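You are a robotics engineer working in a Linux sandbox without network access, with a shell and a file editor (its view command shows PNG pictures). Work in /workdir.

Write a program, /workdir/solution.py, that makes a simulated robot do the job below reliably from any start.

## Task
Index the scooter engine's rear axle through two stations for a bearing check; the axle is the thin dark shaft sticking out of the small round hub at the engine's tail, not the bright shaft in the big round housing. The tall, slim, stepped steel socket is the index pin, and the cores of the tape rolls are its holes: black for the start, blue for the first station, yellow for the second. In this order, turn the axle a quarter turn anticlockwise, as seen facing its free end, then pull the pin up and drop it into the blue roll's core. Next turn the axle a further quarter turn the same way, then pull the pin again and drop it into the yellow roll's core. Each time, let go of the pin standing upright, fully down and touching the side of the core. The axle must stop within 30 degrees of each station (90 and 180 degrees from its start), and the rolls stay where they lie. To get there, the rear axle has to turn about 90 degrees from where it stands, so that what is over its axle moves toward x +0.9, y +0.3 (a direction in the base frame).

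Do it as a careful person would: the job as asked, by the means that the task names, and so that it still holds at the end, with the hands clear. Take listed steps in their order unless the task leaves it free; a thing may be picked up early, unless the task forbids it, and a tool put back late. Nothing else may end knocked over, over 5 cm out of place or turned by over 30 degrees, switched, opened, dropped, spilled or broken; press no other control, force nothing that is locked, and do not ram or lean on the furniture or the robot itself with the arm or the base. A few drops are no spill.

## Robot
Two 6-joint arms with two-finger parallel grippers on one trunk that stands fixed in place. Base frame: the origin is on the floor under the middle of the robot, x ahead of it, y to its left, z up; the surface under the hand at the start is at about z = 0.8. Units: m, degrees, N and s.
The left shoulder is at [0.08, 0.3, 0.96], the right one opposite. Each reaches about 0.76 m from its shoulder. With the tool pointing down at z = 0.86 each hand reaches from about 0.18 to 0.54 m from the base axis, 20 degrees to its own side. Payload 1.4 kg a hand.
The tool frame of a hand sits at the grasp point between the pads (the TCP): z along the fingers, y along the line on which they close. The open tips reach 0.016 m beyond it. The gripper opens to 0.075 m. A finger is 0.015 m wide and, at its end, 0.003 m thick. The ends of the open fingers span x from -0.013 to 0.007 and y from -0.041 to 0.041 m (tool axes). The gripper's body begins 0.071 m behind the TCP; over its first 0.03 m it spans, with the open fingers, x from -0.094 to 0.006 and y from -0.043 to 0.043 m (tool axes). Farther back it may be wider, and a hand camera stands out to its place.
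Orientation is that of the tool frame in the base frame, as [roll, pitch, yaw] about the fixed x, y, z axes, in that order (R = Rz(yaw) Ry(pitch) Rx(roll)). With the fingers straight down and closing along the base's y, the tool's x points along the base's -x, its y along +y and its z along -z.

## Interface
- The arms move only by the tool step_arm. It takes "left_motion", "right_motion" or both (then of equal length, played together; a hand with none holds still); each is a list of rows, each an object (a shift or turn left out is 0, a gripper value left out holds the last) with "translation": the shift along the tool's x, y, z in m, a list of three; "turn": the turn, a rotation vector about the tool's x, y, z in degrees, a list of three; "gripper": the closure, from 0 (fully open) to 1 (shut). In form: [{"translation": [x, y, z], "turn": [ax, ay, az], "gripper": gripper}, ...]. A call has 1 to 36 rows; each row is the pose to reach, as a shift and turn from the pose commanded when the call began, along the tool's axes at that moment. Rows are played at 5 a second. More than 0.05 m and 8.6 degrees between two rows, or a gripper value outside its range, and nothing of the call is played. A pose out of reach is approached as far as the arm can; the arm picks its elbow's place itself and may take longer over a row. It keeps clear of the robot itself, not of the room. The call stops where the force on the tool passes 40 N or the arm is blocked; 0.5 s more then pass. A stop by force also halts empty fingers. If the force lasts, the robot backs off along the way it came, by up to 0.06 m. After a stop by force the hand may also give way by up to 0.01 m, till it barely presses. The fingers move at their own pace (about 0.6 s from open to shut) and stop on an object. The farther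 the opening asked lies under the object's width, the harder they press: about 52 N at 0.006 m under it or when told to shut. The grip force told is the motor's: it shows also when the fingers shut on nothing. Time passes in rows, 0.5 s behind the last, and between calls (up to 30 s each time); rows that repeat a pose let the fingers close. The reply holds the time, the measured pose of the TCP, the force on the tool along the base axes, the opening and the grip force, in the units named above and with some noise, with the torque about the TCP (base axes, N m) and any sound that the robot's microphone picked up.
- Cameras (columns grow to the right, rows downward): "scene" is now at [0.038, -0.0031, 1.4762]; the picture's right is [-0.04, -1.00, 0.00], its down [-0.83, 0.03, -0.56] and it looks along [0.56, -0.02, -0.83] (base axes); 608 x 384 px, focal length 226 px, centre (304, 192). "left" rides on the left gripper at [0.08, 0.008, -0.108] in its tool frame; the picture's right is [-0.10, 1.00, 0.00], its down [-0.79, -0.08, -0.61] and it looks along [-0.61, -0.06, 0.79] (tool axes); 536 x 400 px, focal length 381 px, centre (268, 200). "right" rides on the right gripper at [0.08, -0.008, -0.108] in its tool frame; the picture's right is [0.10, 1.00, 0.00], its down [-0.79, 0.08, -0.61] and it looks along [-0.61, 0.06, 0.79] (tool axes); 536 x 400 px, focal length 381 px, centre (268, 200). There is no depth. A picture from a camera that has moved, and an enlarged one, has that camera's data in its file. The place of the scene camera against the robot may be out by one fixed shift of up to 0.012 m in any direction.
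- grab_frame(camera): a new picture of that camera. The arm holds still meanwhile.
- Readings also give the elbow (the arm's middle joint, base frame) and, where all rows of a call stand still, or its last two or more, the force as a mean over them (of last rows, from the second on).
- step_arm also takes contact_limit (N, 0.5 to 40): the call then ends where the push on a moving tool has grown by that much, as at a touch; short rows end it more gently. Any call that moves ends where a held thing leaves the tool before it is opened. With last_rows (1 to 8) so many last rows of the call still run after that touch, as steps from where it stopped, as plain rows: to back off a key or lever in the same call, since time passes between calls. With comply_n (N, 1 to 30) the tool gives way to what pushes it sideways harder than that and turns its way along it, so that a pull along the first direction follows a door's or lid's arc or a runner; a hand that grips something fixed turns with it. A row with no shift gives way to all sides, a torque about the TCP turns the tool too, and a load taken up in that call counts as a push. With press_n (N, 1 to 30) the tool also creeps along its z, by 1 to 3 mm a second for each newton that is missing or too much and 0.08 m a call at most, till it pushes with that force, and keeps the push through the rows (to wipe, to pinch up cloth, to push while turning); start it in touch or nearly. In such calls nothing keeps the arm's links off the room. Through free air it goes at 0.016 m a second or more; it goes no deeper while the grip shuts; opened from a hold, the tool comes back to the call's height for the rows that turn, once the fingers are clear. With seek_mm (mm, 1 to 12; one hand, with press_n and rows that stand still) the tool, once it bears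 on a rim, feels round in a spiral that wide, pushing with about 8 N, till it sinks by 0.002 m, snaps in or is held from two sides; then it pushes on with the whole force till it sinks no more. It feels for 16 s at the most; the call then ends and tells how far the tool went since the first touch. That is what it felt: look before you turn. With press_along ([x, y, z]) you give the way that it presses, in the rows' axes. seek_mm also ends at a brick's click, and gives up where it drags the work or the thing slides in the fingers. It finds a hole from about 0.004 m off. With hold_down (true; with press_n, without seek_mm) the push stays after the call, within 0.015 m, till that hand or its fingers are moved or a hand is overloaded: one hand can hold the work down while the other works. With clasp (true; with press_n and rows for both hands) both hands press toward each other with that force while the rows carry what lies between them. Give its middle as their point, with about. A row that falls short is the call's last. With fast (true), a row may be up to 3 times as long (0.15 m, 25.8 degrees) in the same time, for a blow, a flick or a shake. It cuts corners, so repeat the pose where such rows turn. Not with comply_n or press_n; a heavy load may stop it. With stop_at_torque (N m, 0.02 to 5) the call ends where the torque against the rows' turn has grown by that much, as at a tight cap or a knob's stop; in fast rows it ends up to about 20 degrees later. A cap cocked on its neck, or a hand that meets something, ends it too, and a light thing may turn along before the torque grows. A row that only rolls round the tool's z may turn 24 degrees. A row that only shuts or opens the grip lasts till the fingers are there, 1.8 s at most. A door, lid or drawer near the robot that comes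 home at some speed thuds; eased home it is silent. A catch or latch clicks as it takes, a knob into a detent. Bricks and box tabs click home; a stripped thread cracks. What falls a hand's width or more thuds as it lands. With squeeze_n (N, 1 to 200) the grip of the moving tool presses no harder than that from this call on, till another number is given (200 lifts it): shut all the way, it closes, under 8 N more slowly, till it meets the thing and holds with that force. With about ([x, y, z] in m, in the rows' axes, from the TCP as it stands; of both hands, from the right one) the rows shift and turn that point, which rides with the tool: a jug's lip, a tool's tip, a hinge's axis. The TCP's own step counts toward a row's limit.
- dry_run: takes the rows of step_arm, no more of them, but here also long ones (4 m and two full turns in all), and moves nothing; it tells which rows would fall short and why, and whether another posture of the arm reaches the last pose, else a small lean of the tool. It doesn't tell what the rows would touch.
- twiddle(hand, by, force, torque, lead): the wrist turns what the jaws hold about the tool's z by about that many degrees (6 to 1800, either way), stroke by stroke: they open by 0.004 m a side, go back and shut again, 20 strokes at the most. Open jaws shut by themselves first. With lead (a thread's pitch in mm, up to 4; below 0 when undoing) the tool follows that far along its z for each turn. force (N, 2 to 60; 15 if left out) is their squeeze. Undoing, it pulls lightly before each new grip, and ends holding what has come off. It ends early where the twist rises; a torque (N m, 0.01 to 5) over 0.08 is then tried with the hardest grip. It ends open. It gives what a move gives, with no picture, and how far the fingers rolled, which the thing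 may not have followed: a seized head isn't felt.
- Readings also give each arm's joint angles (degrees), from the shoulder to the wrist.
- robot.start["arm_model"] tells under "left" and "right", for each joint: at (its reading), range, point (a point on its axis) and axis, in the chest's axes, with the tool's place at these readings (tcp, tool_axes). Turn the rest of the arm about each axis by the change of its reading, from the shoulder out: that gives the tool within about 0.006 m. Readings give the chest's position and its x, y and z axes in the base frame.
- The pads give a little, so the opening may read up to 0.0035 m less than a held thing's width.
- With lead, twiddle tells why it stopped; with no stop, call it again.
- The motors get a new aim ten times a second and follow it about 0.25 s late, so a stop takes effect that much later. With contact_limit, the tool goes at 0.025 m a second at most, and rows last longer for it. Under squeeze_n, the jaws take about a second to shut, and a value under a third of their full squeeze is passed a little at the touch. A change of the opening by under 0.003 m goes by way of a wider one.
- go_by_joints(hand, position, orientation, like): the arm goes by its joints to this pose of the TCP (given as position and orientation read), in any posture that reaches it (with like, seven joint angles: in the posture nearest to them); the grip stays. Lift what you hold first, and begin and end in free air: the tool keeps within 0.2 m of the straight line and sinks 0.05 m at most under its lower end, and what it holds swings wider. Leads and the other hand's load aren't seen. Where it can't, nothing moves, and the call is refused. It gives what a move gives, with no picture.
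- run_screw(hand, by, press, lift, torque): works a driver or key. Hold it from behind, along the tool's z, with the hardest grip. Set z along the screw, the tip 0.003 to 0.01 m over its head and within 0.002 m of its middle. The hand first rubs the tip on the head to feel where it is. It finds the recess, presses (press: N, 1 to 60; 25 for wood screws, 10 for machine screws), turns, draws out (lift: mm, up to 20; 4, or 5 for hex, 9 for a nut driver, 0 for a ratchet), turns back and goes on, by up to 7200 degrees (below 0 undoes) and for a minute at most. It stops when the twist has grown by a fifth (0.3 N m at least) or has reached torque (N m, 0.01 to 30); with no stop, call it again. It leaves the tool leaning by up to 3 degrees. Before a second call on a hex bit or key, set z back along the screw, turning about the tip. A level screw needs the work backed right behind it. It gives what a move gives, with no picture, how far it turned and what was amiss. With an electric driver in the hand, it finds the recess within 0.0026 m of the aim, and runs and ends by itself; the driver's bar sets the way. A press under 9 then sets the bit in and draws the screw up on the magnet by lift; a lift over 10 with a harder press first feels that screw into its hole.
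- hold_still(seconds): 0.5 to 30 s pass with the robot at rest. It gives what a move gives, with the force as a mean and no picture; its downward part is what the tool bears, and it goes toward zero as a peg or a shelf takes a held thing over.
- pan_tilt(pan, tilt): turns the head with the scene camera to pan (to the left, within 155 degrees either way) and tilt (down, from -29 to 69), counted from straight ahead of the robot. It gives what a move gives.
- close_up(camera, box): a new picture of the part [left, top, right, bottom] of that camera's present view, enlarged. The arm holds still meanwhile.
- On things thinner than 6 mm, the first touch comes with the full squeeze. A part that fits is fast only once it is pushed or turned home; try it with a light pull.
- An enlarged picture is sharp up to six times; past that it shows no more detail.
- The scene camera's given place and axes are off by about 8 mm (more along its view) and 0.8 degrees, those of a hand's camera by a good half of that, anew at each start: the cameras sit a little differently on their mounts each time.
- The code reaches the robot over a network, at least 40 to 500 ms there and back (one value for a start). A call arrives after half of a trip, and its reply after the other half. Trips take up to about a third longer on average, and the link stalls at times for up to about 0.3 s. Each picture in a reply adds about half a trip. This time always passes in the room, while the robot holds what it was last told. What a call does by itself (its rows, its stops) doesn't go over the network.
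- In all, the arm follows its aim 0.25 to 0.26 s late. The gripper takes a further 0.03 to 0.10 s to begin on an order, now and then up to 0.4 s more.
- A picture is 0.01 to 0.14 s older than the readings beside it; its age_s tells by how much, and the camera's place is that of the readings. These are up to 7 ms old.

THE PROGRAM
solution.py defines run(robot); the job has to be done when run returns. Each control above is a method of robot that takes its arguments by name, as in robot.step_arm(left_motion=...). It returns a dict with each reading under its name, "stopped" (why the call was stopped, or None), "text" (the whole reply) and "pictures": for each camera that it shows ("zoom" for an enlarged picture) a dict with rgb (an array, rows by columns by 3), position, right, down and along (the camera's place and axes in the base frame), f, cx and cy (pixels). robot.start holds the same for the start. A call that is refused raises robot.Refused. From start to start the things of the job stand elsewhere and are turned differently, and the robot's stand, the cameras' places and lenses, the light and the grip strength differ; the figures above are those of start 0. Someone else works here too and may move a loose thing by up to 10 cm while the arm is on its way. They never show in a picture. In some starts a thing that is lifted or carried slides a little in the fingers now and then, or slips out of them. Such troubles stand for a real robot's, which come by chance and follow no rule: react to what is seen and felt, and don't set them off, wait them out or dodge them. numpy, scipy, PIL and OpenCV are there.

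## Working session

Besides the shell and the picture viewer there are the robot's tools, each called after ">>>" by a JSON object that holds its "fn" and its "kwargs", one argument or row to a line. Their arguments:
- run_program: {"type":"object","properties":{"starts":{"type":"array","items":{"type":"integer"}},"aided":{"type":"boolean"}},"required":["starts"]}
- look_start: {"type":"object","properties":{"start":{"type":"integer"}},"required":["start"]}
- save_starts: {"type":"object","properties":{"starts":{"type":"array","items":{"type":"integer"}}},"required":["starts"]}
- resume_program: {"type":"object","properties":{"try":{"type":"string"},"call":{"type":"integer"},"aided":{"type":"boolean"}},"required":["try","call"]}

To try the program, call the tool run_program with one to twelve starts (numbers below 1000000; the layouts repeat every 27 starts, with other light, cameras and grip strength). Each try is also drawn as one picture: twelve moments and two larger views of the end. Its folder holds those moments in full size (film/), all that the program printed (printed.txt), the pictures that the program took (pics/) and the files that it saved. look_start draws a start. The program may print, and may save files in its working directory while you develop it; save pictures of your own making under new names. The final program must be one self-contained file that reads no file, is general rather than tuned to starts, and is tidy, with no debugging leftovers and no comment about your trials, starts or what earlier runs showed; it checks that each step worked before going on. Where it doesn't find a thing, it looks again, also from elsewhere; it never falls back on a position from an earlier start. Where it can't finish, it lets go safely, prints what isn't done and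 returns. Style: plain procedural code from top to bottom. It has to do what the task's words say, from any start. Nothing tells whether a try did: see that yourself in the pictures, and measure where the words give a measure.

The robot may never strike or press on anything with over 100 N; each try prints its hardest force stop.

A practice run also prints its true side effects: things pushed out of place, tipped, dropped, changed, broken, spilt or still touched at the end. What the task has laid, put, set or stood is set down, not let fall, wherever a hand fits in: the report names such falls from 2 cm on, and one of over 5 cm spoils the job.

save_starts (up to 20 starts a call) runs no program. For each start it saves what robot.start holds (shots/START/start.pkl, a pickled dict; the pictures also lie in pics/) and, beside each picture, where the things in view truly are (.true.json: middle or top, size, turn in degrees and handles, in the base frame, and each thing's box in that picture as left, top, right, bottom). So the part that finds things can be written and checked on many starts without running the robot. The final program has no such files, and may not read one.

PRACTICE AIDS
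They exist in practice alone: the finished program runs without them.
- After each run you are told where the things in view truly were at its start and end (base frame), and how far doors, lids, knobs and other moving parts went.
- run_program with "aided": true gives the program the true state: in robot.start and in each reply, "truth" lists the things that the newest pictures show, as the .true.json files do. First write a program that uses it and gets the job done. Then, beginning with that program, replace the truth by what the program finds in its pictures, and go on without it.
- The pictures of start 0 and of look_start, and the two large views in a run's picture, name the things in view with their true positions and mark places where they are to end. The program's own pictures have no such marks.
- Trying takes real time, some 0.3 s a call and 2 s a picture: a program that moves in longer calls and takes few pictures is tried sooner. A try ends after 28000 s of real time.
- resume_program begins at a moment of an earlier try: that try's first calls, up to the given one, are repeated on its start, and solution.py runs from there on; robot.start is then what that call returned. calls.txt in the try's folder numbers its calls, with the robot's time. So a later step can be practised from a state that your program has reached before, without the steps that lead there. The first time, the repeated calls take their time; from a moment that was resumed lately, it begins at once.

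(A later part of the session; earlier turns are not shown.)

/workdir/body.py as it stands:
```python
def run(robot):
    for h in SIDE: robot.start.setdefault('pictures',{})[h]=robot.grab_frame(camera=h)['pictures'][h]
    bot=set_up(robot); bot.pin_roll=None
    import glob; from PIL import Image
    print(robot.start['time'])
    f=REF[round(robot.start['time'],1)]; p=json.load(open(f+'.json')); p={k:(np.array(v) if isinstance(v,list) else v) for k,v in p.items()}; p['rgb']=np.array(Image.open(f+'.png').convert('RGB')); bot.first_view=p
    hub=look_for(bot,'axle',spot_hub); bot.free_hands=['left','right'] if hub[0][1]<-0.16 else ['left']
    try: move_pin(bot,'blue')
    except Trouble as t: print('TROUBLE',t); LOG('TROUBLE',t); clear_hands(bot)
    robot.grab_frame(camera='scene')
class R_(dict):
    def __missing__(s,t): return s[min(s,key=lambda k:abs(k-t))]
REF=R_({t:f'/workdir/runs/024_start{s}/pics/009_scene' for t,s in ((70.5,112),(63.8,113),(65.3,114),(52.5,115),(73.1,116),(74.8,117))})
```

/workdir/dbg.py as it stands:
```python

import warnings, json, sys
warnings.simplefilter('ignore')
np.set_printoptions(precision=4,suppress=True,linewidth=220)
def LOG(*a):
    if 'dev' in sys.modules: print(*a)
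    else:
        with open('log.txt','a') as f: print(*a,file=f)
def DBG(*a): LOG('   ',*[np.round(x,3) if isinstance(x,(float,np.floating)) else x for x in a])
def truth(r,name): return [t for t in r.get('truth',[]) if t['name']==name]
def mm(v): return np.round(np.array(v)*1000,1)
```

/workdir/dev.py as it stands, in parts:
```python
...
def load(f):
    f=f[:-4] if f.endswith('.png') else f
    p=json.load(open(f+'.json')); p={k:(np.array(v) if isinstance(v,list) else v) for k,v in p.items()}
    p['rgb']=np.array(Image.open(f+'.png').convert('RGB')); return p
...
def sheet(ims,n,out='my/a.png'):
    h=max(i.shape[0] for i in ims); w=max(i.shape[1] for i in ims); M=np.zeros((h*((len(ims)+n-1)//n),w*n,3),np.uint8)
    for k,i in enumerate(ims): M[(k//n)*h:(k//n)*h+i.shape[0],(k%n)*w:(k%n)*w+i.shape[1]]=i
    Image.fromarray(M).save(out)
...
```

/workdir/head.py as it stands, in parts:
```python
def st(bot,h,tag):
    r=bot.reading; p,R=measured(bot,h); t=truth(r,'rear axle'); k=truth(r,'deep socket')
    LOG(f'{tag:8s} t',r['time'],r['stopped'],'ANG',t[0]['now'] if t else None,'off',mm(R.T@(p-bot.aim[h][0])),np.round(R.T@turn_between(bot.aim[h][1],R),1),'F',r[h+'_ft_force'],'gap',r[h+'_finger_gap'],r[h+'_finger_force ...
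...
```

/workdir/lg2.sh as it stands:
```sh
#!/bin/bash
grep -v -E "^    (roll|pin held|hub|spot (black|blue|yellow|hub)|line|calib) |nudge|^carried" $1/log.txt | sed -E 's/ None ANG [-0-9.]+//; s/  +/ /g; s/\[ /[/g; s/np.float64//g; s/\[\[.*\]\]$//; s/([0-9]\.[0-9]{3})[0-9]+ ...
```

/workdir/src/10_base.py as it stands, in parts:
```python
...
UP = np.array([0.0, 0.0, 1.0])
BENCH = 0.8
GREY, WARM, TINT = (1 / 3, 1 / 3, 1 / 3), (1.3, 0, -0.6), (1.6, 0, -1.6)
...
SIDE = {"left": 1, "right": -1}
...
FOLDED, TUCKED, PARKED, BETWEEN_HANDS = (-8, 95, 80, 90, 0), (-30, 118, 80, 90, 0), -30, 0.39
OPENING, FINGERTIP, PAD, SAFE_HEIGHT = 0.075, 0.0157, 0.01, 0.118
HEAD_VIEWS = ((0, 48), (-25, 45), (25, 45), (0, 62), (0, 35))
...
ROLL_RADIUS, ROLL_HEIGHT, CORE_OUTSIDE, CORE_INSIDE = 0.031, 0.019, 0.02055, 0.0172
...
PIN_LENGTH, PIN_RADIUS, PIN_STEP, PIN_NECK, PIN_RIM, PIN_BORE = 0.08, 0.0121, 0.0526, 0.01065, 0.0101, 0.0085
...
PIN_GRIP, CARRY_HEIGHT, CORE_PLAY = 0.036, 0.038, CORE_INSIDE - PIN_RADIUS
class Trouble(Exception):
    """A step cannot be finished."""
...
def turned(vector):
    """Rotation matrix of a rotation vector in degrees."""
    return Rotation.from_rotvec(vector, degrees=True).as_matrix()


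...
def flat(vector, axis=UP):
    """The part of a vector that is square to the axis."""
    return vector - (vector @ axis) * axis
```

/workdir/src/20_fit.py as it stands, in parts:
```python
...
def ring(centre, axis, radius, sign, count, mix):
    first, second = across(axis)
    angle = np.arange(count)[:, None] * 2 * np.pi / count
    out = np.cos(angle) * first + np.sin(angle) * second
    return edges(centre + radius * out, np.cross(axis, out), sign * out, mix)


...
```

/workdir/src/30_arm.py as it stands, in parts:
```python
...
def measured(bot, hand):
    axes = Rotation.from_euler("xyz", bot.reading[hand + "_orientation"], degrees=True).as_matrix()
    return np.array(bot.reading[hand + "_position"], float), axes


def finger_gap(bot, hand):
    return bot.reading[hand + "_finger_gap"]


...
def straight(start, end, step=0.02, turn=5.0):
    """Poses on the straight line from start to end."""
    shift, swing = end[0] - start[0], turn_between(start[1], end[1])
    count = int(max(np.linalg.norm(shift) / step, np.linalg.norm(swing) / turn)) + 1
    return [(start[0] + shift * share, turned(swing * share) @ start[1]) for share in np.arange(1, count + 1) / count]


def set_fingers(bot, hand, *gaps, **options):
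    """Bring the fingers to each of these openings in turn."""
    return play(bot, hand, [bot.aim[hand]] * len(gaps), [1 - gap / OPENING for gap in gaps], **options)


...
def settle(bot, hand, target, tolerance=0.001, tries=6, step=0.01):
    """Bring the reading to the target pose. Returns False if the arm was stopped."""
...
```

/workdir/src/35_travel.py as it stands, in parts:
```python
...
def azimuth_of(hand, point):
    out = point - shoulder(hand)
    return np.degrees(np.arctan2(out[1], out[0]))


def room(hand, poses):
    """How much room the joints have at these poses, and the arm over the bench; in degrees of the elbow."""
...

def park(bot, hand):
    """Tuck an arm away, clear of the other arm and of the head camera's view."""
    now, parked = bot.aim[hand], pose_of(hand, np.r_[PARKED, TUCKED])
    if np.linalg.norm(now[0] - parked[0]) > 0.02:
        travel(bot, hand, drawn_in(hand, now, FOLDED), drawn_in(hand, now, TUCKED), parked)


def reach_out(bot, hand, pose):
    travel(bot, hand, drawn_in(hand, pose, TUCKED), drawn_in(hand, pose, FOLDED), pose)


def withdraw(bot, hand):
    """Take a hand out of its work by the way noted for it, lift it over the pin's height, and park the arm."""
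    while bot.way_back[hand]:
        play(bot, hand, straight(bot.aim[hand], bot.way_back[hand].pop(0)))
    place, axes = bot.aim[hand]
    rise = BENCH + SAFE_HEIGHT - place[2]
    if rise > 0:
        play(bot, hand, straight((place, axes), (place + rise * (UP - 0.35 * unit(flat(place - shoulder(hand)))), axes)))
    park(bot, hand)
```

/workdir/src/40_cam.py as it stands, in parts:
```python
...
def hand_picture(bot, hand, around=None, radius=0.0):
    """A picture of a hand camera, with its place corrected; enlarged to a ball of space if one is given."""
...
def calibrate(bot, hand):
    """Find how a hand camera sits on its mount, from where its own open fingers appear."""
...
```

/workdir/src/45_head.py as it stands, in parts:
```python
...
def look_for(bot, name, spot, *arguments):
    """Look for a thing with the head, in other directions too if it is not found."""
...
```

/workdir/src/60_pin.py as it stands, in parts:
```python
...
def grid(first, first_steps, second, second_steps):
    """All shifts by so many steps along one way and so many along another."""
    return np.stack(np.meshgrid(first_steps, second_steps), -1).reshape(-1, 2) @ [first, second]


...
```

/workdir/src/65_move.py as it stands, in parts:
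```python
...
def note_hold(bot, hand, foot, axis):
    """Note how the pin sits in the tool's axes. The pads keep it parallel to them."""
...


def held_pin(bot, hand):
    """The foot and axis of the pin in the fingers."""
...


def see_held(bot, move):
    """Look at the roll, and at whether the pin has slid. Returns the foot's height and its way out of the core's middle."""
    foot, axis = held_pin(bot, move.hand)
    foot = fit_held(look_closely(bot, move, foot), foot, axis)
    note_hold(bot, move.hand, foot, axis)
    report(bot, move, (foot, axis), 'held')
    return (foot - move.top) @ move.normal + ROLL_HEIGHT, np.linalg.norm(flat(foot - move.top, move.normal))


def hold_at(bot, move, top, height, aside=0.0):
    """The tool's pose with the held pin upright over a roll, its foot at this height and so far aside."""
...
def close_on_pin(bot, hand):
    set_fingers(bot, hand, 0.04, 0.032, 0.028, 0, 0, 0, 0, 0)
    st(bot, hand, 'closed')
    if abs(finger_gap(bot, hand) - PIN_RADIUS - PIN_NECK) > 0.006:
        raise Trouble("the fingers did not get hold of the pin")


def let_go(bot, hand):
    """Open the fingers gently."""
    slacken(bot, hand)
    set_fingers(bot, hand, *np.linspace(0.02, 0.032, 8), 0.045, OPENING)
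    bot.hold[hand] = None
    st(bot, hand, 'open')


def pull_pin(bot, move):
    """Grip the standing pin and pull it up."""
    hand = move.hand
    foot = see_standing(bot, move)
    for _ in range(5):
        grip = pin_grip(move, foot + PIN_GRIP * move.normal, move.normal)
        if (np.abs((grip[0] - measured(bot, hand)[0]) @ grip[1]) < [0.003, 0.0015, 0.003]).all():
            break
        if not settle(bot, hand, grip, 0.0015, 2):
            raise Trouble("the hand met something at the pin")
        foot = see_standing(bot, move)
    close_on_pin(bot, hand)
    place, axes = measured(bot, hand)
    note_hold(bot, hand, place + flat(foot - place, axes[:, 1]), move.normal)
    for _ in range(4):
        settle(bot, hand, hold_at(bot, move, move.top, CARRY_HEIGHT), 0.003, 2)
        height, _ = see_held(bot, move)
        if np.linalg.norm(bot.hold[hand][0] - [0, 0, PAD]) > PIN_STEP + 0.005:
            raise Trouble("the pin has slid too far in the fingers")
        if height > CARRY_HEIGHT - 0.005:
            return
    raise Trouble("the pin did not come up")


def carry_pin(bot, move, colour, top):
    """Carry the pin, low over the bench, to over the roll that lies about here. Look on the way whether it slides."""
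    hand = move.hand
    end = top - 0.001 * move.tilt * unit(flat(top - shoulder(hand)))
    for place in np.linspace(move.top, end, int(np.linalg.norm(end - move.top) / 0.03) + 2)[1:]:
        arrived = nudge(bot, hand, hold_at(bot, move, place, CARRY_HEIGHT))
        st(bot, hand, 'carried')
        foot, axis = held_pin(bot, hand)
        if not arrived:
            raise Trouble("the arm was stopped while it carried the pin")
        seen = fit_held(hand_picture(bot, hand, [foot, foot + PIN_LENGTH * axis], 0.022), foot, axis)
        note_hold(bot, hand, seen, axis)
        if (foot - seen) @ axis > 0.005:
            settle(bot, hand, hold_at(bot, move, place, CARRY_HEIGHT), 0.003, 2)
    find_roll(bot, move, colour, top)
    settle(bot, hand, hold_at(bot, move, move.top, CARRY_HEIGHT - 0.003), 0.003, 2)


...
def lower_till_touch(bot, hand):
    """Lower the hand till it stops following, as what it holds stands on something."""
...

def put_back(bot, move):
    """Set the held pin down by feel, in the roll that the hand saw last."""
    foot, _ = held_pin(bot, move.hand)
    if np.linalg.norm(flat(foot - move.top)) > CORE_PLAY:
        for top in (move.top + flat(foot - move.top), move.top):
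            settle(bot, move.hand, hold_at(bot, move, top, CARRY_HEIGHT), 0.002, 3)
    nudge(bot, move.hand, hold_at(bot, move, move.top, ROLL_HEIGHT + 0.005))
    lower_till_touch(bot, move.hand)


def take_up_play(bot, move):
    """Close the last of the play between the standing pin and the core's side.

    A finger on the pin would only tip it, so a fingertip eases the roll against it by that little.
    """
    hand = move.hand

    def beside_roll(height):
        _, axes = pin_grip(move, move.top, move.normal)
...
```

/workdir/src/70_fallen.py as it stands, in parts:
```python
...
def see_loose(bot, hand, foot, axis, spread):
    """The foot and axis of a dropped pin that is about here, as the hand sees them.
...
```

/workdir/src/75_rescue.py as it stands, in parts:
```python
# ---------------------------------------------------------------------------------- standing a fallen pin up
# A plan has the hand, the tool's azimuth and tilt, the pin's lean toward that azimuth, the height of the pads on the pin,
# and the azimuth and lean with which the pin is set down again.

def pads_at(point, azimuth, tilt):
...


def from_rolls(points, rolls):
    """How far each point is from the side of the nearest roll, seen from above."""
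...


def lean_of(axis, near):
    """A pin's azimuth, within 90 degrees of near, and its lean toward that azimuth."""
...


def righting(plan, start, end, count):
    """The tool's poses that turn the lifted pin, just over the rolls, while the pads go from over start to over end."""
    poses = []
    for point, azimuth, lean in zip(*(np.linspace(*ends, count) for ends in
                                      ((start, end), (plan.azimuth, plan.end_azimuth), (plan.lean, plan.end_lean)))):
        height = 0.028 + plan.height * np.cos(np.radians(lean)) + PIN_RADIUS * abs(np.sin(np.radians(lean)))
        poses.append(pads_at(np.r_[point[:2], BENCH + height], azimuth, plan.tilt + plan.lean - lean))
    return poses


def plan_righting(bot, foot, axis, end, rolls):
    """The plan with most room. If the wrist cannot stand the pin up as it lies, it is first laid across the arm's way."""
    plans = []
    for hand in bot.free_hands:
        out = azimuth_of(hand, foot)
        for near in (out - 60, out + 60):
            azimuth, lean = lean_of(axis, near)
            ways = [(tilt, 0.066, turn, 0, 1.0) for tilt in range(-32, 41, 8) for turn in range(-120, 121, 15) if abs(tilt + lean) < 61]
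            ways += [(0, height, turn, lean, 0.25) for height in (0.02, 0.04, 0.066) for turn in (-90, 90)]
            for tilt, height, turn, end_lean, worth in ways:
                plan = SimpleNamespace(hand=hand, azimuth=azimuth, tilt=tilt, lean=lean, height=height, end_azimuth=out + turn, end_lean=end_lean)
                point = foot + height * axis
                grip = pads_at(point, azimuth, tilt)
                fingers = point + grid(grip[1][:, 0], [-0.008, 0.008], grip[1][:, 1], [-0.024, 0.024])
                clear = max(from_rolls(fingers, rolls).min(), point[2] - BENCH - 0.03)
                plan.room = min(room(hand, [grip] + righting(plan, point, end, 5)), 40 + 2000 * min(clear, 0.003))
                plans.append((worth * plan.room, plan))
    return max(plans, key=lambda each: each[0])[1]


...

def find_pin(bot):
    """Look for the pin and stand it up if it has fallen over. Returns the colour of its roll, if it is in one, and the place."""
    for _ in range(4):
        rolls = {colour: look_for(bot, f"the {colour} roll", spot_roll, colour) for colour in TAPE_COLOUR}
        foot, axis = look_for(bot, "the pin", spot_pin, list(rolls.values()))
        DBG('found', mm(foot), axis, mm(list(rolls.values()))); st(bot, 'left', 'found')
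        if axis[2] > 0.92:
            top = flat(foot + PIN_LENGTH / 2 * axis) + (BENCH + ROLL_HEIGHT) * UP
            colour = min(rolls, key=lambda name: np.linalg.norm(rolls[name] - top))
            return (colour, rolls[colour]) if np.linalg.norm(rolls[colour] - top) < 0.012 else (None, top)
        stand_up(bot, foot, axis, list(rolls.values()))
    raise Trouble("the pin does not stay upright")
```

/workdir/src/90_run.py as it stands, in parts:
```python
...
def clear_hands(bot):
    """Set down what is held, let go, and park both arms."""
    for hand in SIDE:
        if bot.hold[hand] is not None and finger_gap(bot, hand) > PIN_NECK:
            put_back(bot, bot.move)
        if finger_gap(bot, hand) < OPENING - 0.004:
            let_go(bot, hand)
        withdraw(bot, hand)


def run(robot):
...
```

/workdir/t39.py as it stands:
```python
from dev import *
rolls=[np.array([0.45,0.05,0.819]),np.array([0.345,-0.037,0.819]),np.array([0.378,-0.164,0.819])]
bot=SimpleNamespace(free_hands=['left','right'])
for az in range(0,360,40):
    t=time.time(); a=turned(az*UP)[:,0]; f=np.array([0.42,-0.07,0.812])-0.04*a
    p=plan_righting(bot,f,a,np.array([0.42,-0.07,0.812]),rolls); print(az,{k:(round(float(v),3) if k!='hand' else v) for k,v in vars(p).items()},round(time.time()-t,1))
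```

```bash
cd /workdir; ./lg2.sh runs/028_start114; grep -E "^(near|closed|open|found)" runs/028_start114/log.txt | sed -E 's/.*\[\[/[[/'; for r in 027_start115 029_start112; do echo == $r; ./lg2.sh runs/$r | grep -v -E "^held|^lower|standing|^stands|^ \[" | cut -c1-150; done
```

```text
 spot pin [435. 115. 812.1] 1.115 0.181 [418.5 66. 815.4] [-0.970 0.226 -0.084]
 spot pin [395. 60. 812.1] 0.901 0.265 [416.8 61.1 813.2] [-0.945 0.323 -0.028]
 spot pin [415. 10. 812.1] 0.589 0.089 [400.8 36.4 835.6] [-0.745 -0.037 0.665 ]
 spot pin [455. -20. 812.1] 0.448 0.07 [413.5 -7.5 840.3] [-0.509 0.153 0.846]
 spot pin [445. 55. 812.1] 0.437 0.255 [417. 61.6 813.3] [-0.942 0.333 -0.03 ]
 spot pin [405.5 110.5 819. ] 0.481 0.127 [359.7 77.9 827.8] [0.801 -0.425 0.420]
 spot pin [433.4 -5.9 819. ] 0.081 0.068 [418.4 -9.1 839.3] [-0.571 0.181 0.8 ]
 spot pin [291.3 -141.1 819. ] 0.023 0.077 [279.1 -134.3 841.3] [-0.425 0.056 0.903]
 found [454.7 48.1 814.4] [-0.945 0.323 -0.028] [[405.5 110.5 819. ]
 [433.4 -5.9 819. ]
 [291.3 -141.1 819. ]]
found t 65.3 off [0. 0. 0.] [0. 0. 0.] F [1.3, -1.5, 0.4] gap 0.074 0.0 [0.412, 0.055, 0.812] 90 
 plan namespace(hand='right', azimuth=(161.122), tilt=-32, lean=(91.626), height=0.066, end_azimuth=(86.416), end_lean=0, room=(18.111)) [373.5 36.1 813.2]
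 loose 0.2 [410.7 76.1 819.1] [-0.945 0.322 -0.037] [-6.1 15. 5.9]
near t 125.3 off [9.8 1.7 1.3] [-0.4 0.4 1. ] F [-2.7, -7.7, -0.3] gap 0.043 0.2 [0.412, 0.055, 0.812] 90 
 loose 0.293 [404.9 74.7 818. ] [-0.949 0.312 -0.013] [-5.8 -1.4 -1.2]
near t 133.3 off [31.9 -15.7 -23.5] [3.7 3.4 3.8] F [-1.4, -1.2, 8.1] gap 0.043 0.0 [0.412, 0.055, 0.812] 90 
closed t 136.4 off [34.9 -16.1 -22.4] [3.3 5.3 3.1] F [-0.6, 1.9, 8.0] gap 0.0 43.9 [0.421, 0.039, 0.812] 90 
TROUBLE the fingers did not get hold of the pin
open t 141.1 off [6.1 -0.9 1.6] [-0.1 0.3 0.8] F [-0.4, -1.3, 0.5] gap 0.074 0.1 [0.418, 0.025, 0.812] 90 
[[0.427, -0.011], [0.286, -0.144], [0.4, 0.104]]
[[0.427, -0.011], [0.286, -0.144], [0.4, 0.104]]
[[0.427, -0.011], [0.286, -0.144], [0.401, 0.103]]
[[0.427, -0.012], [0.286, -0.144], [0.399, 0.081]]
[[0.427, -0.017], [0.286, -0.144], [0.414, 0.099]]
== 027_start115
 spot pin [380. 70. 812.1] 1.115 0.221 [393.5 72.1 838. ] [0.658 -0.061 0.750]
 spot pin [430. 225. 812.1] 0.93 0.072 [379.5 195.8 840.2] [-0.532 -0.094 0.841]
 spot pin [375. 205. 812.1] 0.812 0.078 [379.9 195.4 840.3] [-0.522 -0.113 0.844]
 spot pin [430. 75. 812.1] 0.713 0.217 [393.4 72.1 838.2] [0.647 -0.060 0.759]
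 spot pin [330. 75. 812.1] 0.515 0.112 [359.6 70.8 841.7] [0.336 -0.133 0.932]
 spot pin [398.7 206.4 819. ] 0.153 0.081 [379.1 196.4 839.7] [-0.56 -0.118 0.819]
 spot pin [375. 73.8 819. ] 0.742 0.22 [393.5 72. 838. ] [0.658 -0.057 0.75 ]
 spot pin [311.2 -44.8 819. ] 0.026 0.088 [297.5 -42.9 841.6] [-0.377 -0.089 0.921]
 found [367.2 74.5 808. ] [0.658 -0.061 0.750] [[398.7 206.4 819. ]
found t 52.5 off [0. 0. 0.] [0. 0. 0.] F [1.5, -0.9, -0.4] gap 0.074 0.0 [0.388, 0.066, 0.838] 42 
 plan namespace(hand='left', azimuth=(-5.360), tilt=8, lean=(41.381), height=0.066, end_azimuth=(-96.275), end_lean=0, room=46.0) [441.8 59.1 838. ]
 loose 0.171 [389.8 60.2 834.6] [0.659 -0.090 0.746] [-3.8 -11.9 -3.4]
near t 96.1 off [0.6 1.4 5.6] [0.3 0.9 -0.5] F [5.4, -2.4, 1.2] gap 0.044 0.1 [0.388, 0.066, 0.838] 42 
 loose 0.175 [388.8 59.6 839.5] [0.649 -0.055 0.758] [-1. -0.6 4.9]
near t 101.5 off [0.8 3.2 -2. ] [-0. -0. -0.1] F [-2.6, 2.3, -0.3] gap 0.044 0.0 [0.388, 0.066, 0.838] 42 
closed t 104.2 off [0.6 3.8 -1.9] [-0.2 -0. -0.1] F [-3.3, 2.3, 0.2] gap 0.022 51.4 [0.388, 0.065, 0.838] 42 
righted t 114.0 off [6. -2.3 0.8] [-0.3 0.7 -0.9] F [-6.5, 0.5, -2.2] gap 0.022 52.2 [0.435, 0.057, 0.858] 2 
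open t 125.8 off [-0.2 0.5 -0.5] [-0.2 -0.1 -0.3] F [0.0, -0.5, 0.9] gap 0.074 0.1 [0.439, 0.055, 0.84] 0 
 spot pin [440. 60. 812.1] 1.227 0.238 [448.1 62.1 841.1] [-0.116 -0.010 0.993]
 spot pin [380. 75. 812.1] 1.121 0.156 [432.4 59.2 841.3] [-0.137 -0.035 0.989]
 spot pin [430. 225. 812.1] 0.923 0.074 [379.2 196.2 839.9] [-0.549 -0.120 0.826]
 spot pin [375. 205. 812.1] 0.793 0.076 [380.2 195.4 840.2] [-0.526 -0.115 0.842]
 spot pin [495. 65. 812.1] 0.613 0.235 [445.9 61.7 840.3] [0.020 0.012 0.999]
 spot pin [398.7 206.4 819. ] 0.136 0.079 [378.9 196.5 839.7] [-0.561 -0.111 0.820]
 spot pin [374.1 73.4 819. ] 0.448 0.128 [420.7 57.5 840.9] [0.081 0.023 0.996]
 spot pin [311.2 -44.8 819. ] 0.021 0.085 [297.1 -42.5 841.3] [-0.423 -0.090 0.901]
 found [452.8 62.5 801.4] [-0.116 -0.010 0.993] [[398.7 206.4 819. ]
found t 132.8 off [-0. -0.2 0.9] [-0. -0.1 -0.1] F [-2.2, 0.0, -0.9] gap 0.074 0.0 [0.439, 0.055, 0.84] 0 
 move left 20 63.576 62.625
hover t 163.8 off [1.2 1.4 -2.6] [0.2 -0.1 -0.5] F [-3.3, 2.4, -0.2] gap 0.074 0.0 [0.439, 0.055, 0.84] 0 
 loose 0.273 [441.5 47.5 841.3] [-0.022 0.026 0.999] [-6.7 -14.6 1.3]
 loose 0.274 [440.9 48.1 843. ] [-0.014 0.018 0.999] [-0.6 0.6 1.6]
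 loose 0.294 [442.1 49.8 842. ] [-0.003 0.019 0.999] [0.5 2.2 -0.2]
closed t 176.5 off [-0.3 0.2 -1.5] [0. -0.2 -0.3] F [-1.6, 0.2, -0.2] gap 0.023 52.2 [0.439, 0.053, 0.84] 0 
down t 194.8 off [2.3 -0.2 -1.8] [-0.1 0.2 -0.6] F [0.4, -2.1, 2.0] gap 0.023 52.2 [0.371, 0.073, 0.84] 0 
open t 199.3 off [-0.3 0.1 0.1] [0.1 -0.1 -0.1] F [1.3, -0.2, 1.5] gap 0.074 0.1 [0.37, 0.074, 0.84] 0 
 play 0.1 gap 65.1 clear 3.4 tip 12.1
pushed t 208.7 off [-0.9 1.6 -0.7] [0.2 -0.3 -0.5] F [-1.0, 1.6, 1.3] gap 0.074 0.0 [0.37, 0.073, 0.84] 0 
== 029_start112
 spot pin [350. -155. 812.1] 1.313 0.082 [333.8 -140.8 841.1] [-0.457 0.053 0.887]
 spot pin [340. -245. 812.1] 1.283 0.278 [334.4 -237. 812.5] [-0.988 -0.149 0.011]
 spot pin [375. -295. 812.1] 0.886 0.084 [352.5 -263.8 838.3] [-0.582 0.279 0.763]
 spot pin [460. -60. 812.1] 0.685 0.073 [411.3 -53.1 839.2] [-0.538 0.269 0.798]
 spot pin [300. -165. 812.1] 0.664 0.121 [294.1 -214.4 821.7] [0.962 0.102 0.249]
 spot pin [429.5 -55.9 819. ] 0.31 0.079 [413.9 -58.2 839.5] [-0.54 0.228 0.810]
 spot pin [349.5 -147.2 819. ] 1.043 0.075 [339.1 -140.5 839.8] [-0.565 0.064 0.822]
 spot pin [363.1 -276.3 819. ] 0.538 0.289 [334.4 -237. 812.8] [-0.988 -0.152 0.018]
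 found [373.9 -230.9 812.1] [-0.988 -0.152 0.018] [[429.5 -55.9 819. ]
found t 70.5 off [0. 0. 0.] [0. 0. 0.] F [0.0, -0.3, 1.4] gap 0.075 0.1 [0.35, -0.229, 0.812] 90 
 plan namespace(hand='right', azimuth=(8.777), tilt=32, lean=(-88.965), height=0.066, end_azimuth=(-107.588), end_lean=0, room=(15.734)) [377.7 -212. 
 loose 0.294 [349.8 -227.6 808.3] [-0.997 -0.070 0.002] [15.4 9.5 -4.5]
near t 121.5 off [1.4 2.7 -0.6] [-0.6 0.9 -0.3] F [3.6, 0.2, 0.0] gap 0.043 0.1 [0.35, -0.229, 0.812] 90 
 loose 0.21 [348.3 -226.8 810.7] [-0.995 -0.092 -0.018] [-1.5 0.7 2.4]
near t 128.0 off [-1.3 3.4 -2.2] [-0.3 -0.1 0.7] F [-0.1, -1.5, 4.3] gap 0.043 0.1 [0.35, -0.229, 0.812] 90 
closed t 131.2 off [-1.3 3. -1.9] [-0.4 -0. 0.5] F [0.0, 1.4, 2.4] gap 0.023 51.3 [0.35, -0.227, 0.812] 90 
righted t 141.9 off [-7.6 -4.2 5.3] [1.2 -1.6 0.7] F [3.3, -1.0, -0.1] gap 0.023 51.0 [0.385, -0.196, 0.854] 2 
open t 156.9 off [0.6 -1.8 0.8] [0.1 0.2 0.1] F [-0.1, -0.3, 1.1] gap 0.074 0.1 [0.391, -0.194, 0.84] 0 
 spot pin [355. -150. 812.1] 1.305 0.214 [372.9 -199.2 840.6] [0.046 -0.021 0.998]
 spot pin [370. -200. 812.1] 1.239 0.221 [376.2 -201.2 840.3] [0.024 0.002 0.999]
 spot pin [365. -250. 812.1] 1.044 0.232 [373.6 -199.8 840.2] [0.014 0.002 0.999]
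 spot pin [305. -155. 812.1] 0.837 0.074 [338.4 -138.4 840.5] [-0.515 0.061 0.854]
 spot pin [365. -300. 812.1] 0.77 0.079 [353.5 -263.6 838. ] [-0.607 0.265 0.748]
 spot pin [429.5 -55.9 819. ] 0.304 0.072 [413.5 -57.7 839.6] [-0.529 0.231 0.816]
 spot pin [349.5 -147.6 819. ] 1.209 0.135 [365.4 -195.3 841.5] [-0.156 0.085 0.984 ]
 spot pin [363.5 -276. 819. ] 0.549 0.087 [352.5 -263.6 838.5] [-0.580 0.270 0.768]
 found [373.1 -199.9 800.2] [0.014 0.002 0.999] [[429.5 -55.9 819. ]
found t 164.1 off [0.1 -0.1 0.2] [0. 0. 0.] F [0.8, 1.4, -0.1] gap 0.075 0.1 [0.391, -0.194, 0.84] 0 
 move right 20 47.479 46.971
hover t 206.3 off [-0.6 4. -4.6] [-0.6 -0.2 0. ] F [1.3, 0.0, 3.2] gap 0.074 0.1 [0.391, -0.194, 0.84] 0 
 loose 0.313 [392.1 -191.7 836.2] [0.055 -0.032 0.997] [18.5 8.2 -3.8]
 loose 0.312 [391.5 -193.3 838.2] [0.046 -0.035 0.998] [-0.6 -1.6 2.1]
 loose 0.324 [391.5 -192.6 838.2] [0.055 -0.031 0.998] [-1.2 0.2 0.9]
 loose 0.332 [390.3 -191.6 839.2] [0.043 -0.039 0.998] [-1.8 0.8 1.5]
closed t 225.8 off [2.9 2.4 -0.9] [-0.4 0.1 -0.2] F [-0.9, -0.6, 1.2] gap 0.023 51.2 [0.391, -0.194, 0.84] 0 
down t 247.9 off [3.1 2.2 -1. ] [-0.8 0.3 -0.3] F [-1.9, -2.4, -0.1] gap 0.023 50.7 [0.36, -0.139, 0.842] 0 
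open t 253.2 off [1. 2.1 -0.1] [-0.4 0.2 -0.2] F [1.8, -0.6, -0.6] gap 0.074 0.0 [0.359, -0.137, 0.84] 0 
 play 0.2 gap 64.4 clear 3.6 tip 11.7
pushed t 266.8 off [0.1 4.8 -1.5] [-0.7 -0.2 -0.1] F [-0.5, 1.0, 0.4] gap 0.075 0.1 [0.359, -0.138, 0.84] 0 
```

```bash
cd /workdir; grep -A3 "^near" runs/028_start114/log.txt | grep nudge | cut -c1-170;  ls runs/028_start114/pics | grep png | tail -8 | tr '\n' ' '; python - <<'EOF'
from dev import *
fs=sorted(glob.glob('runs/028_start114/pics/*.png'))[-5:]
ims=[load(f)['rgb'] for f in fs]; ims[-1]=cv2.resize(ims[-1][150:330,200:440],None,fx=2.2,fy=2.2)
sheet(ims,3)
EOF
```

```text
        nudge [ 0.72  1.98  4.72 -6.04 -0.33  0.37] lead [ 0.8   0.04  1.41 -0.56 -0.34  0.24] left [ 0.01  1.25  0.16  0.17 -0.96 -0.23] [ -3.4  -2.6 -13. ]
        nudge [ 0.01  1.25  0.16  0.17 -0.96 -0.23] lead [ 0.8   1.29  1.57  0.29 -0.8  -0.33] left [ 0.05  1.11  0.15  0.1  -1.17 -0.05] [ -3.9  -1.7 -12.3]
078_zoom.png 080_zoom.png 083_right.png 087_zoom.png 093_right.png 094_zoom.png 100_right.png 108_scene.png 
```

View /workdir/my/a.png

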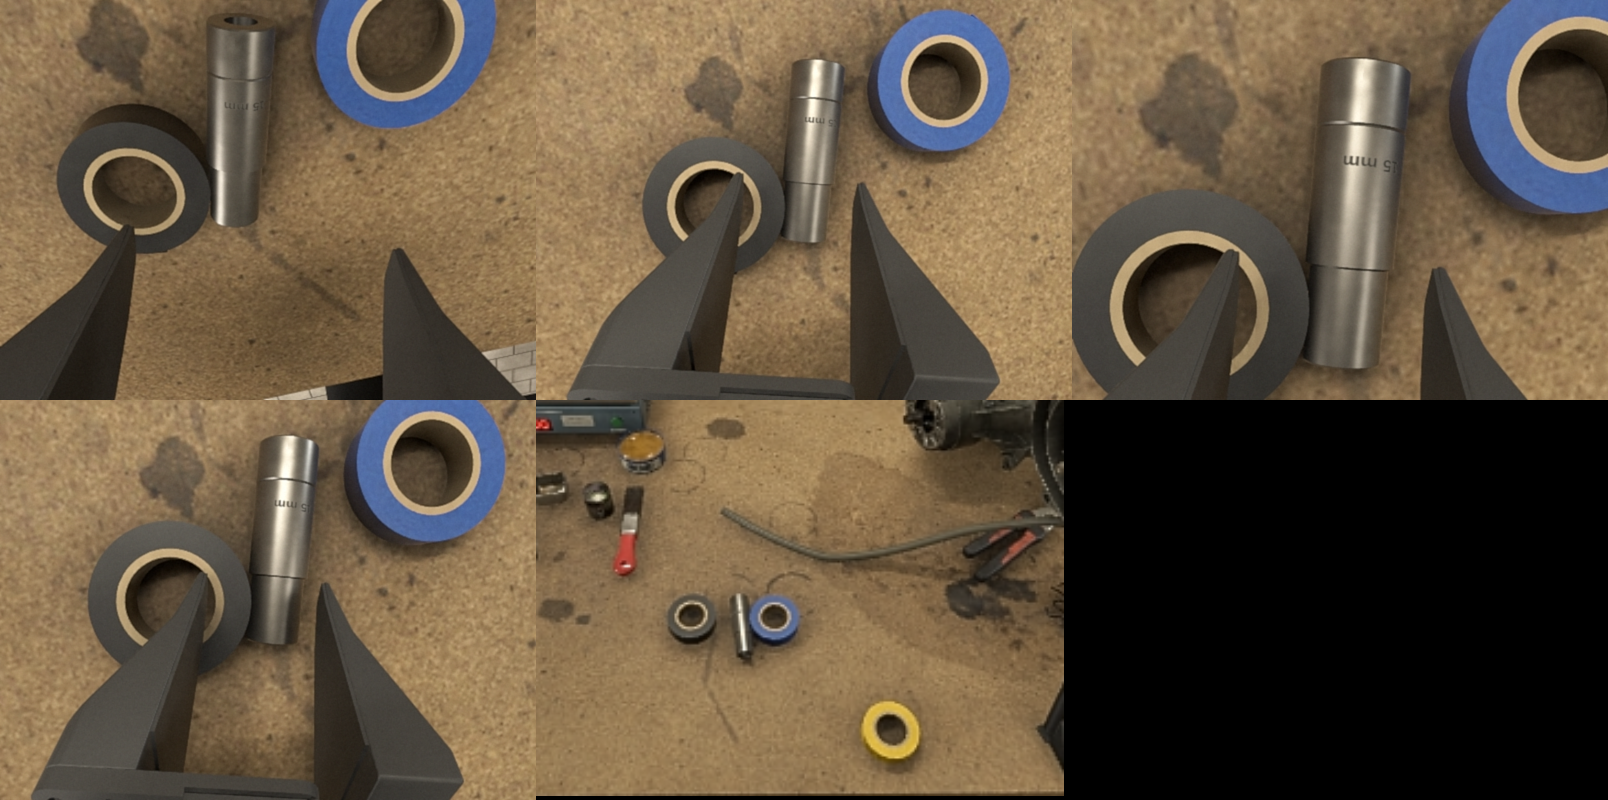

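View /workdir/runs/028_start114/film.png

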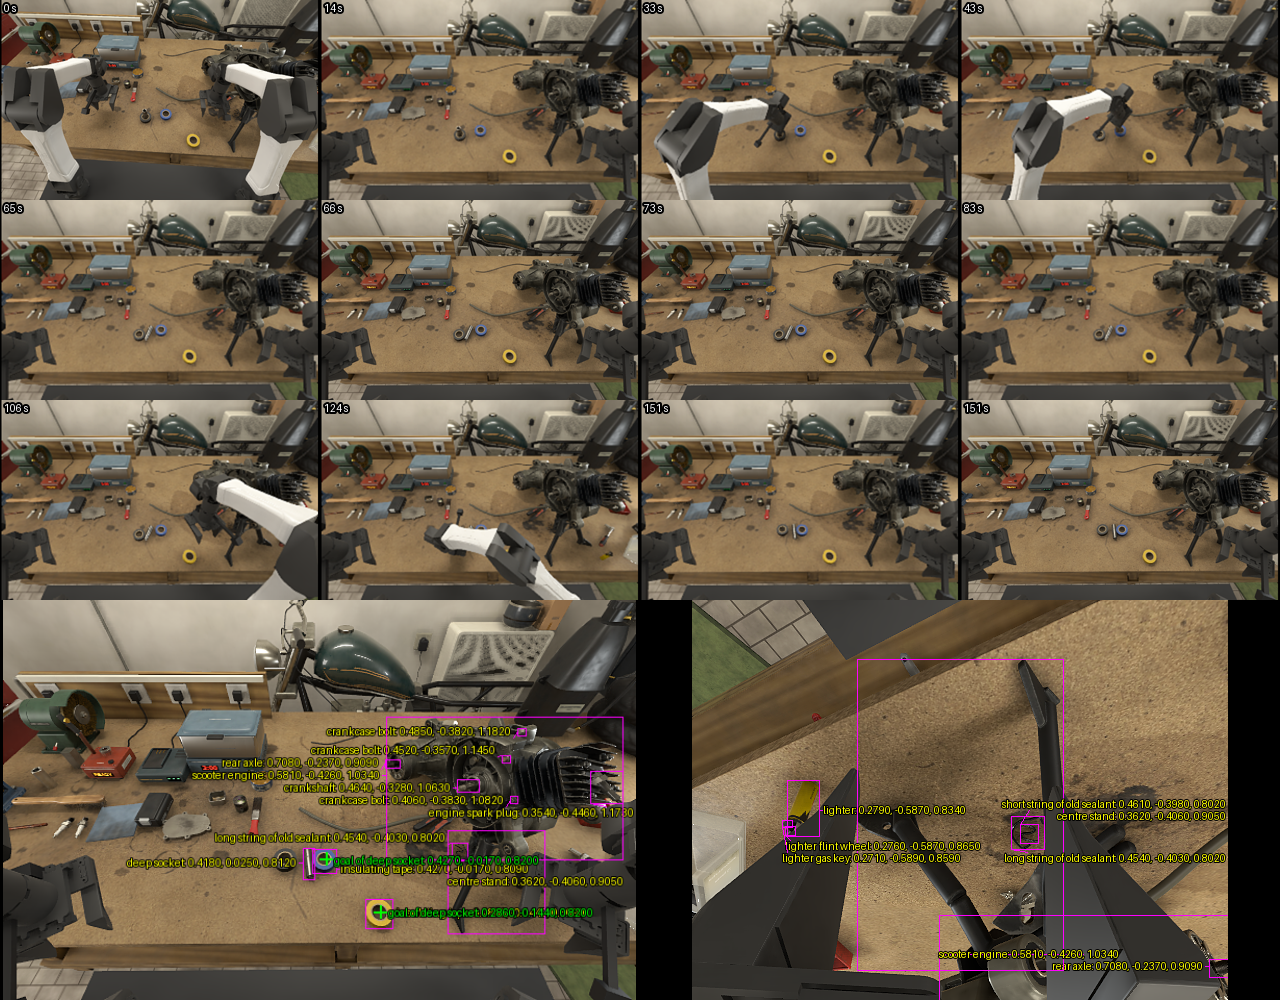

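```bash
cd /workdir; python - <<'EOF'
s=open('src/75_rescue.py').read()
a=s.index('def plan_righting'); b=s.index('def find_pin')
s=s[:a]+'''def finger_room(point, azimuth, rolls):
    """How far the fingers can keep from the rolls as they go round this point, and how far aside they must be for that."""
    along, sideways, _ = turned(azimuth * UP).T
    fingers = point + grid(along, [-0.012, 0, 0.012], sideways, [-NARROW / 2 - 0.004, NARROW / 2 + 0.004])
    if point[2] > BENCH + 2 * ROLL_HEIGHT:
        return 0.01, np.zeros(3)
    return max(((min(from_rolls(fingers + aside * sideways, rolls).min(), 0.01), aside * sideways) for aside in (0, 0.005, -0.005)),
               key=lambda each: each[0])


def plan_righting(bot, foot, axis, end, rolls):
    """The plan with most room. A pin that cannot be stood up as it lies is first laid across the arm's way."""
    plans = []
    for hand in bot.free_hands:
        out = azimuth_of(hand, foot)
        for near in (out - 60, out + 60):
            azimuth, lean = lean_of(axis, near)
            ways = [(tilt, 0.066, turn, 0, 1.0) for tilt in range(-32, 41, 8) for turn in range(-120, 121, 15) if abs(tilt + lean) < 61]
            ways += [(0, height, turn, lean, 0.25) for height in np.arange(0.008, 0.073, 0.008) for turn in (-90, 90)]
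            for tilt, height, turn, end_lean, worth in ways:
                point = foot + height * axis
                clear, aside = finger_room(point, azimuth, rolls)
                plan = SimpleNamespace(hand=hand, azimuth=azimuth, tilt=tilt, lean=lean, height=height, aside=aside,
                                       end_azimuth=out + turn, end_lean=end_lean)
                plan.room = min(room(hand, [pads_at(point, azimuth, tilt)] + righting(plan, point, end, 5)), 4500 * clear)
                plans.append((worth * plan.room, plan))
    return max(plans, key=lambda each: each[0])[1]


def stand_up(bot, foot, axis, rolls):
    """Take up a pin that lies or leans, turn it and set it down on the bench beside where it was."""
    places = foot + PIN_LENGTH / 2 * axis + ring(np.zeros(3), UP, 0.05, 1, 24, GREY)[:, 0]
    end = places[np.argmax(np.minimum(from_rolls(places, rolls), 0.05) - 0.2 * np.abs(places[:, 0] - np.mean(rolls, axis=0)[0]))]
    plan = plan_righting(bot, foot, axis, end, rolls)
    DBG('plan', plan, mm(end))
    if plan.room < 5:
        raise Trouble("the pin has fallen where no hand can take it")
    hand, shift = plan.hand, end - foot - plan.height * axis
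    calibrate(bot, hand)
    reach_out(bot, hand, pads_at(foot + plan.height * axis + 0.08 * UP, plan.azimuth, 0))
    for spread, rise in ((0.013, 0.035), (0.005, 0.0)):
        foot, axis = see_loose(bot, hand, foot, axis, spread)
        point = foot + plan.height * axis + plan.aside
        grip = pads_at(point + rise * UP, lean_of(axis, plan.azimuth)[0], plan.tilt)
        set_fingers(bot, hand, NARROW, NARROW)
        if not settle(bot, hand, grip, 0.002, 2) or np.linalg.norm(grip[0] - measured(bot, hand)[0]) > 0.008:
            raise Trouble("the hand met something at the fallen pin")
        st(bot, hand, 'near'); hand_picture(bot, hand)
    close_on_pin(bot, hand)
    way = righting(plan, point, point + shift, 40)
    play(bot, hand, straight(bot.aim[hand], way[0], 0.008) + way[1:])
    st(bot, hand, 'righted')
    lower_till_touch(bot, hand)
    let_go(bot, hand, NARROW if plan.end_lean else OPENING)
    withdraw(bot, hand)


'''+s[b:]
s=s.replace("height = 0.028 + plan.height","height = 0.035 + plan.height")
s=s.replace('''# A plan has the hand, the tool's azimuth and tilt, the pin's lean toward that azimuth, the height of the pads on the pin,
# and the azimuth and lean with which the pin is set down again.''','''# A plan has the hand, the tool's azimuth and tilt, the pin's lean toward that azimuth, the place of the pads
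# (height on the pin, aside), and the azimuth and lean with which the pin is set down again.''')
open('src/75_rescue.py','w').write(s)

s=open('src/10_base.py').read()
s=s.replace("OPENING, FINGERTIP, PAD, SAFE_HEIGHT = 0.075, 0.0157, 0.01, 0.118","OPENING, NARROW, FINGERTIP, PAD, SAFE_HEIGHT = 0.075, 0.039, 0.0157, 0.01, 0.118")
open('src/10_base.py','w').write(s)

s=open('src/35_travel.py').read()
s=s.replace('''axes)))
    park(bot, hand)
''','''axes)))
    if finger_gap(bot, hand) < OPENING - 0.004:
        set_fingers(bot, hand, OPENING, OPENING)
    park(bot, hand)
''').replace("lift it over the pin's height, and park the arm.","lift it over the pin's height, open it and park the arm.")
open('src/35_travel.py','w').write(s)

s=open('src/65_move.py').read()
s=s.replace("def let_go(bot, hand):","def let_go(bot, hand, opening=OPENING):").replace("8), 0.045, OPENING)","8), NARROW, opening)")
s=s.replace("set_fingers(bot, hand, 0.04, 0.032, 0.028, 0, 0, 0, 0, 0)","set_fingers(bot, hand, NARROW, 0.032, 0.028, 0, 0, 0, 0, 0)")
s=s.replace('''        if np.linalg.norm(bot.hold[hand][0] - [0, 0, PAD]) > PIN_STEP + 0.005:
            raise Trouble("the pin has slid too far in the fingers")
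''','''        check_hold(bot, hand)
''')
s=s.replace('''        note_hold(bot, hand, seen, axis)
''','''        note_hold(bot, hand, seen, axis)
        check_hold(bot, hand)
''')
s=s.replace('''def see_held(bot, move):''','''def check_hold(bot, hand):
    if np.linalg.norm(bot.hold[hand][0] - [0, 0, PAD]) > PIN_STEP + 0.005:
        raise Trouble("the pin has slid too far in the fingers")


def see_held(bot, move):''')
a=s.index('def put_back'); b=s.index('def take_up_play')
s=s[:a]+'''def put_back(bot, move):
    """Set the held pin down by feel: where it is if it hangs between the rolls, or else in the roll that the hand saw last."""
    foot, _ = held_pin(bot, move.hand)
    if (foot - move.top) @ move.normal > -0.003:
        for top in (move.top + flat(foot - move.top, move.normal), move.top):
            settle(bot, move.hand, hold_at(bot, move, top, CARRY_HEIGHT), 0.002, 3)
    lower_till_touch(bot, move.hand)


'''+s[b:]
open('src/65_move.py','w').write(s)

s=open('src/90_run.py').read()
s=s.replace('''        if bot.hold[hand] is not None and finger_gap(bot, hand) > PIN_NECK:
            put_back(bot, bot.move)
        if finger_gap(bot, hand) < OPENING - 0.004:
            let_go(bot, hand)
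''','''        if PIN_NECK < finger_gap(bot, hand) < NARROW - 0.005:
            if bot.hold[hand] is not None:
                put_back(bot, bot.move)
            let_go(bot, hand)
        bot.hold[hand] = None
''')
open('src/90_run.py','w').write(s)
s=open('src/65_move.py').read()
s=s.replace("    bot.hold[hand] = None\n    st(bot, hand, 'open')","    bot.hold[hand] = None\n    st(bot, hand, 'open')")
open('src/65_move.py','w').write(s)
EOF
cat > body_drop.py <<'EOF'
_play=play; _D=SimpleNamespace(n=0,left=2,rng=None)
def play(bot,hand,poses,closures=None,**o):
    if _D.rng is None: _D.rng=np.random.default_rng(int(bot.robot.start['pictures']['scene']['rgb'].sum())); _D.n=_D.rng.integers(1,11)
    if bot.hold[hand] is not None and closures is None and _D.left and finger_gap(bot,hand)>0.015:
        _D.n-=1
        if _D.n==0:
            _D.left-=1; _D.n=_D.rng.integers(14,26); k=_D.rng.integers(0,len(poses)); wide=_D.rng.choice([0.027,0.05]); long=_D.rng.choice([1,4])
            poses=poses+[poses[-1]]*6; closures=[1-wide/OPENING if k<=i<k+long+1 else 1 for i in range(len(poses))]
            ok=_play(bot,hand,poses,closures,**o); st(bot,hand,f'DROP {k} {wide} {long}'); return ok
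    return _play(bot,hand,poses,closures,**o)
def turn_axle(bot,station):
    if station==90:
        hub=look_for(bot,'axle',spot_hub); bot.free_hands=[hand for hand in SIDE if (bot.first_pose[hand][0] - hub[0]) @ hub[1] > -0.03]
EOF
cp body_drop.py body.py; ./build.sh; python t39.py | cut -c1-220
```

```text
Traceback (most recent call last):
  File "/workdir/t39.py", line 6, in <module>
    p=plan_righting(bot,f,a,np.array([0.42,-0.07,0.812]),rolls); print(az,{k:(round(float(v),3) if k!='hand' else v) for k,v in vars(p).items()},round(time.time()-t,1))
                                                                                    ~~~~~^^^
TypeError: only length-1 arrays can be converted to Python scalars
```

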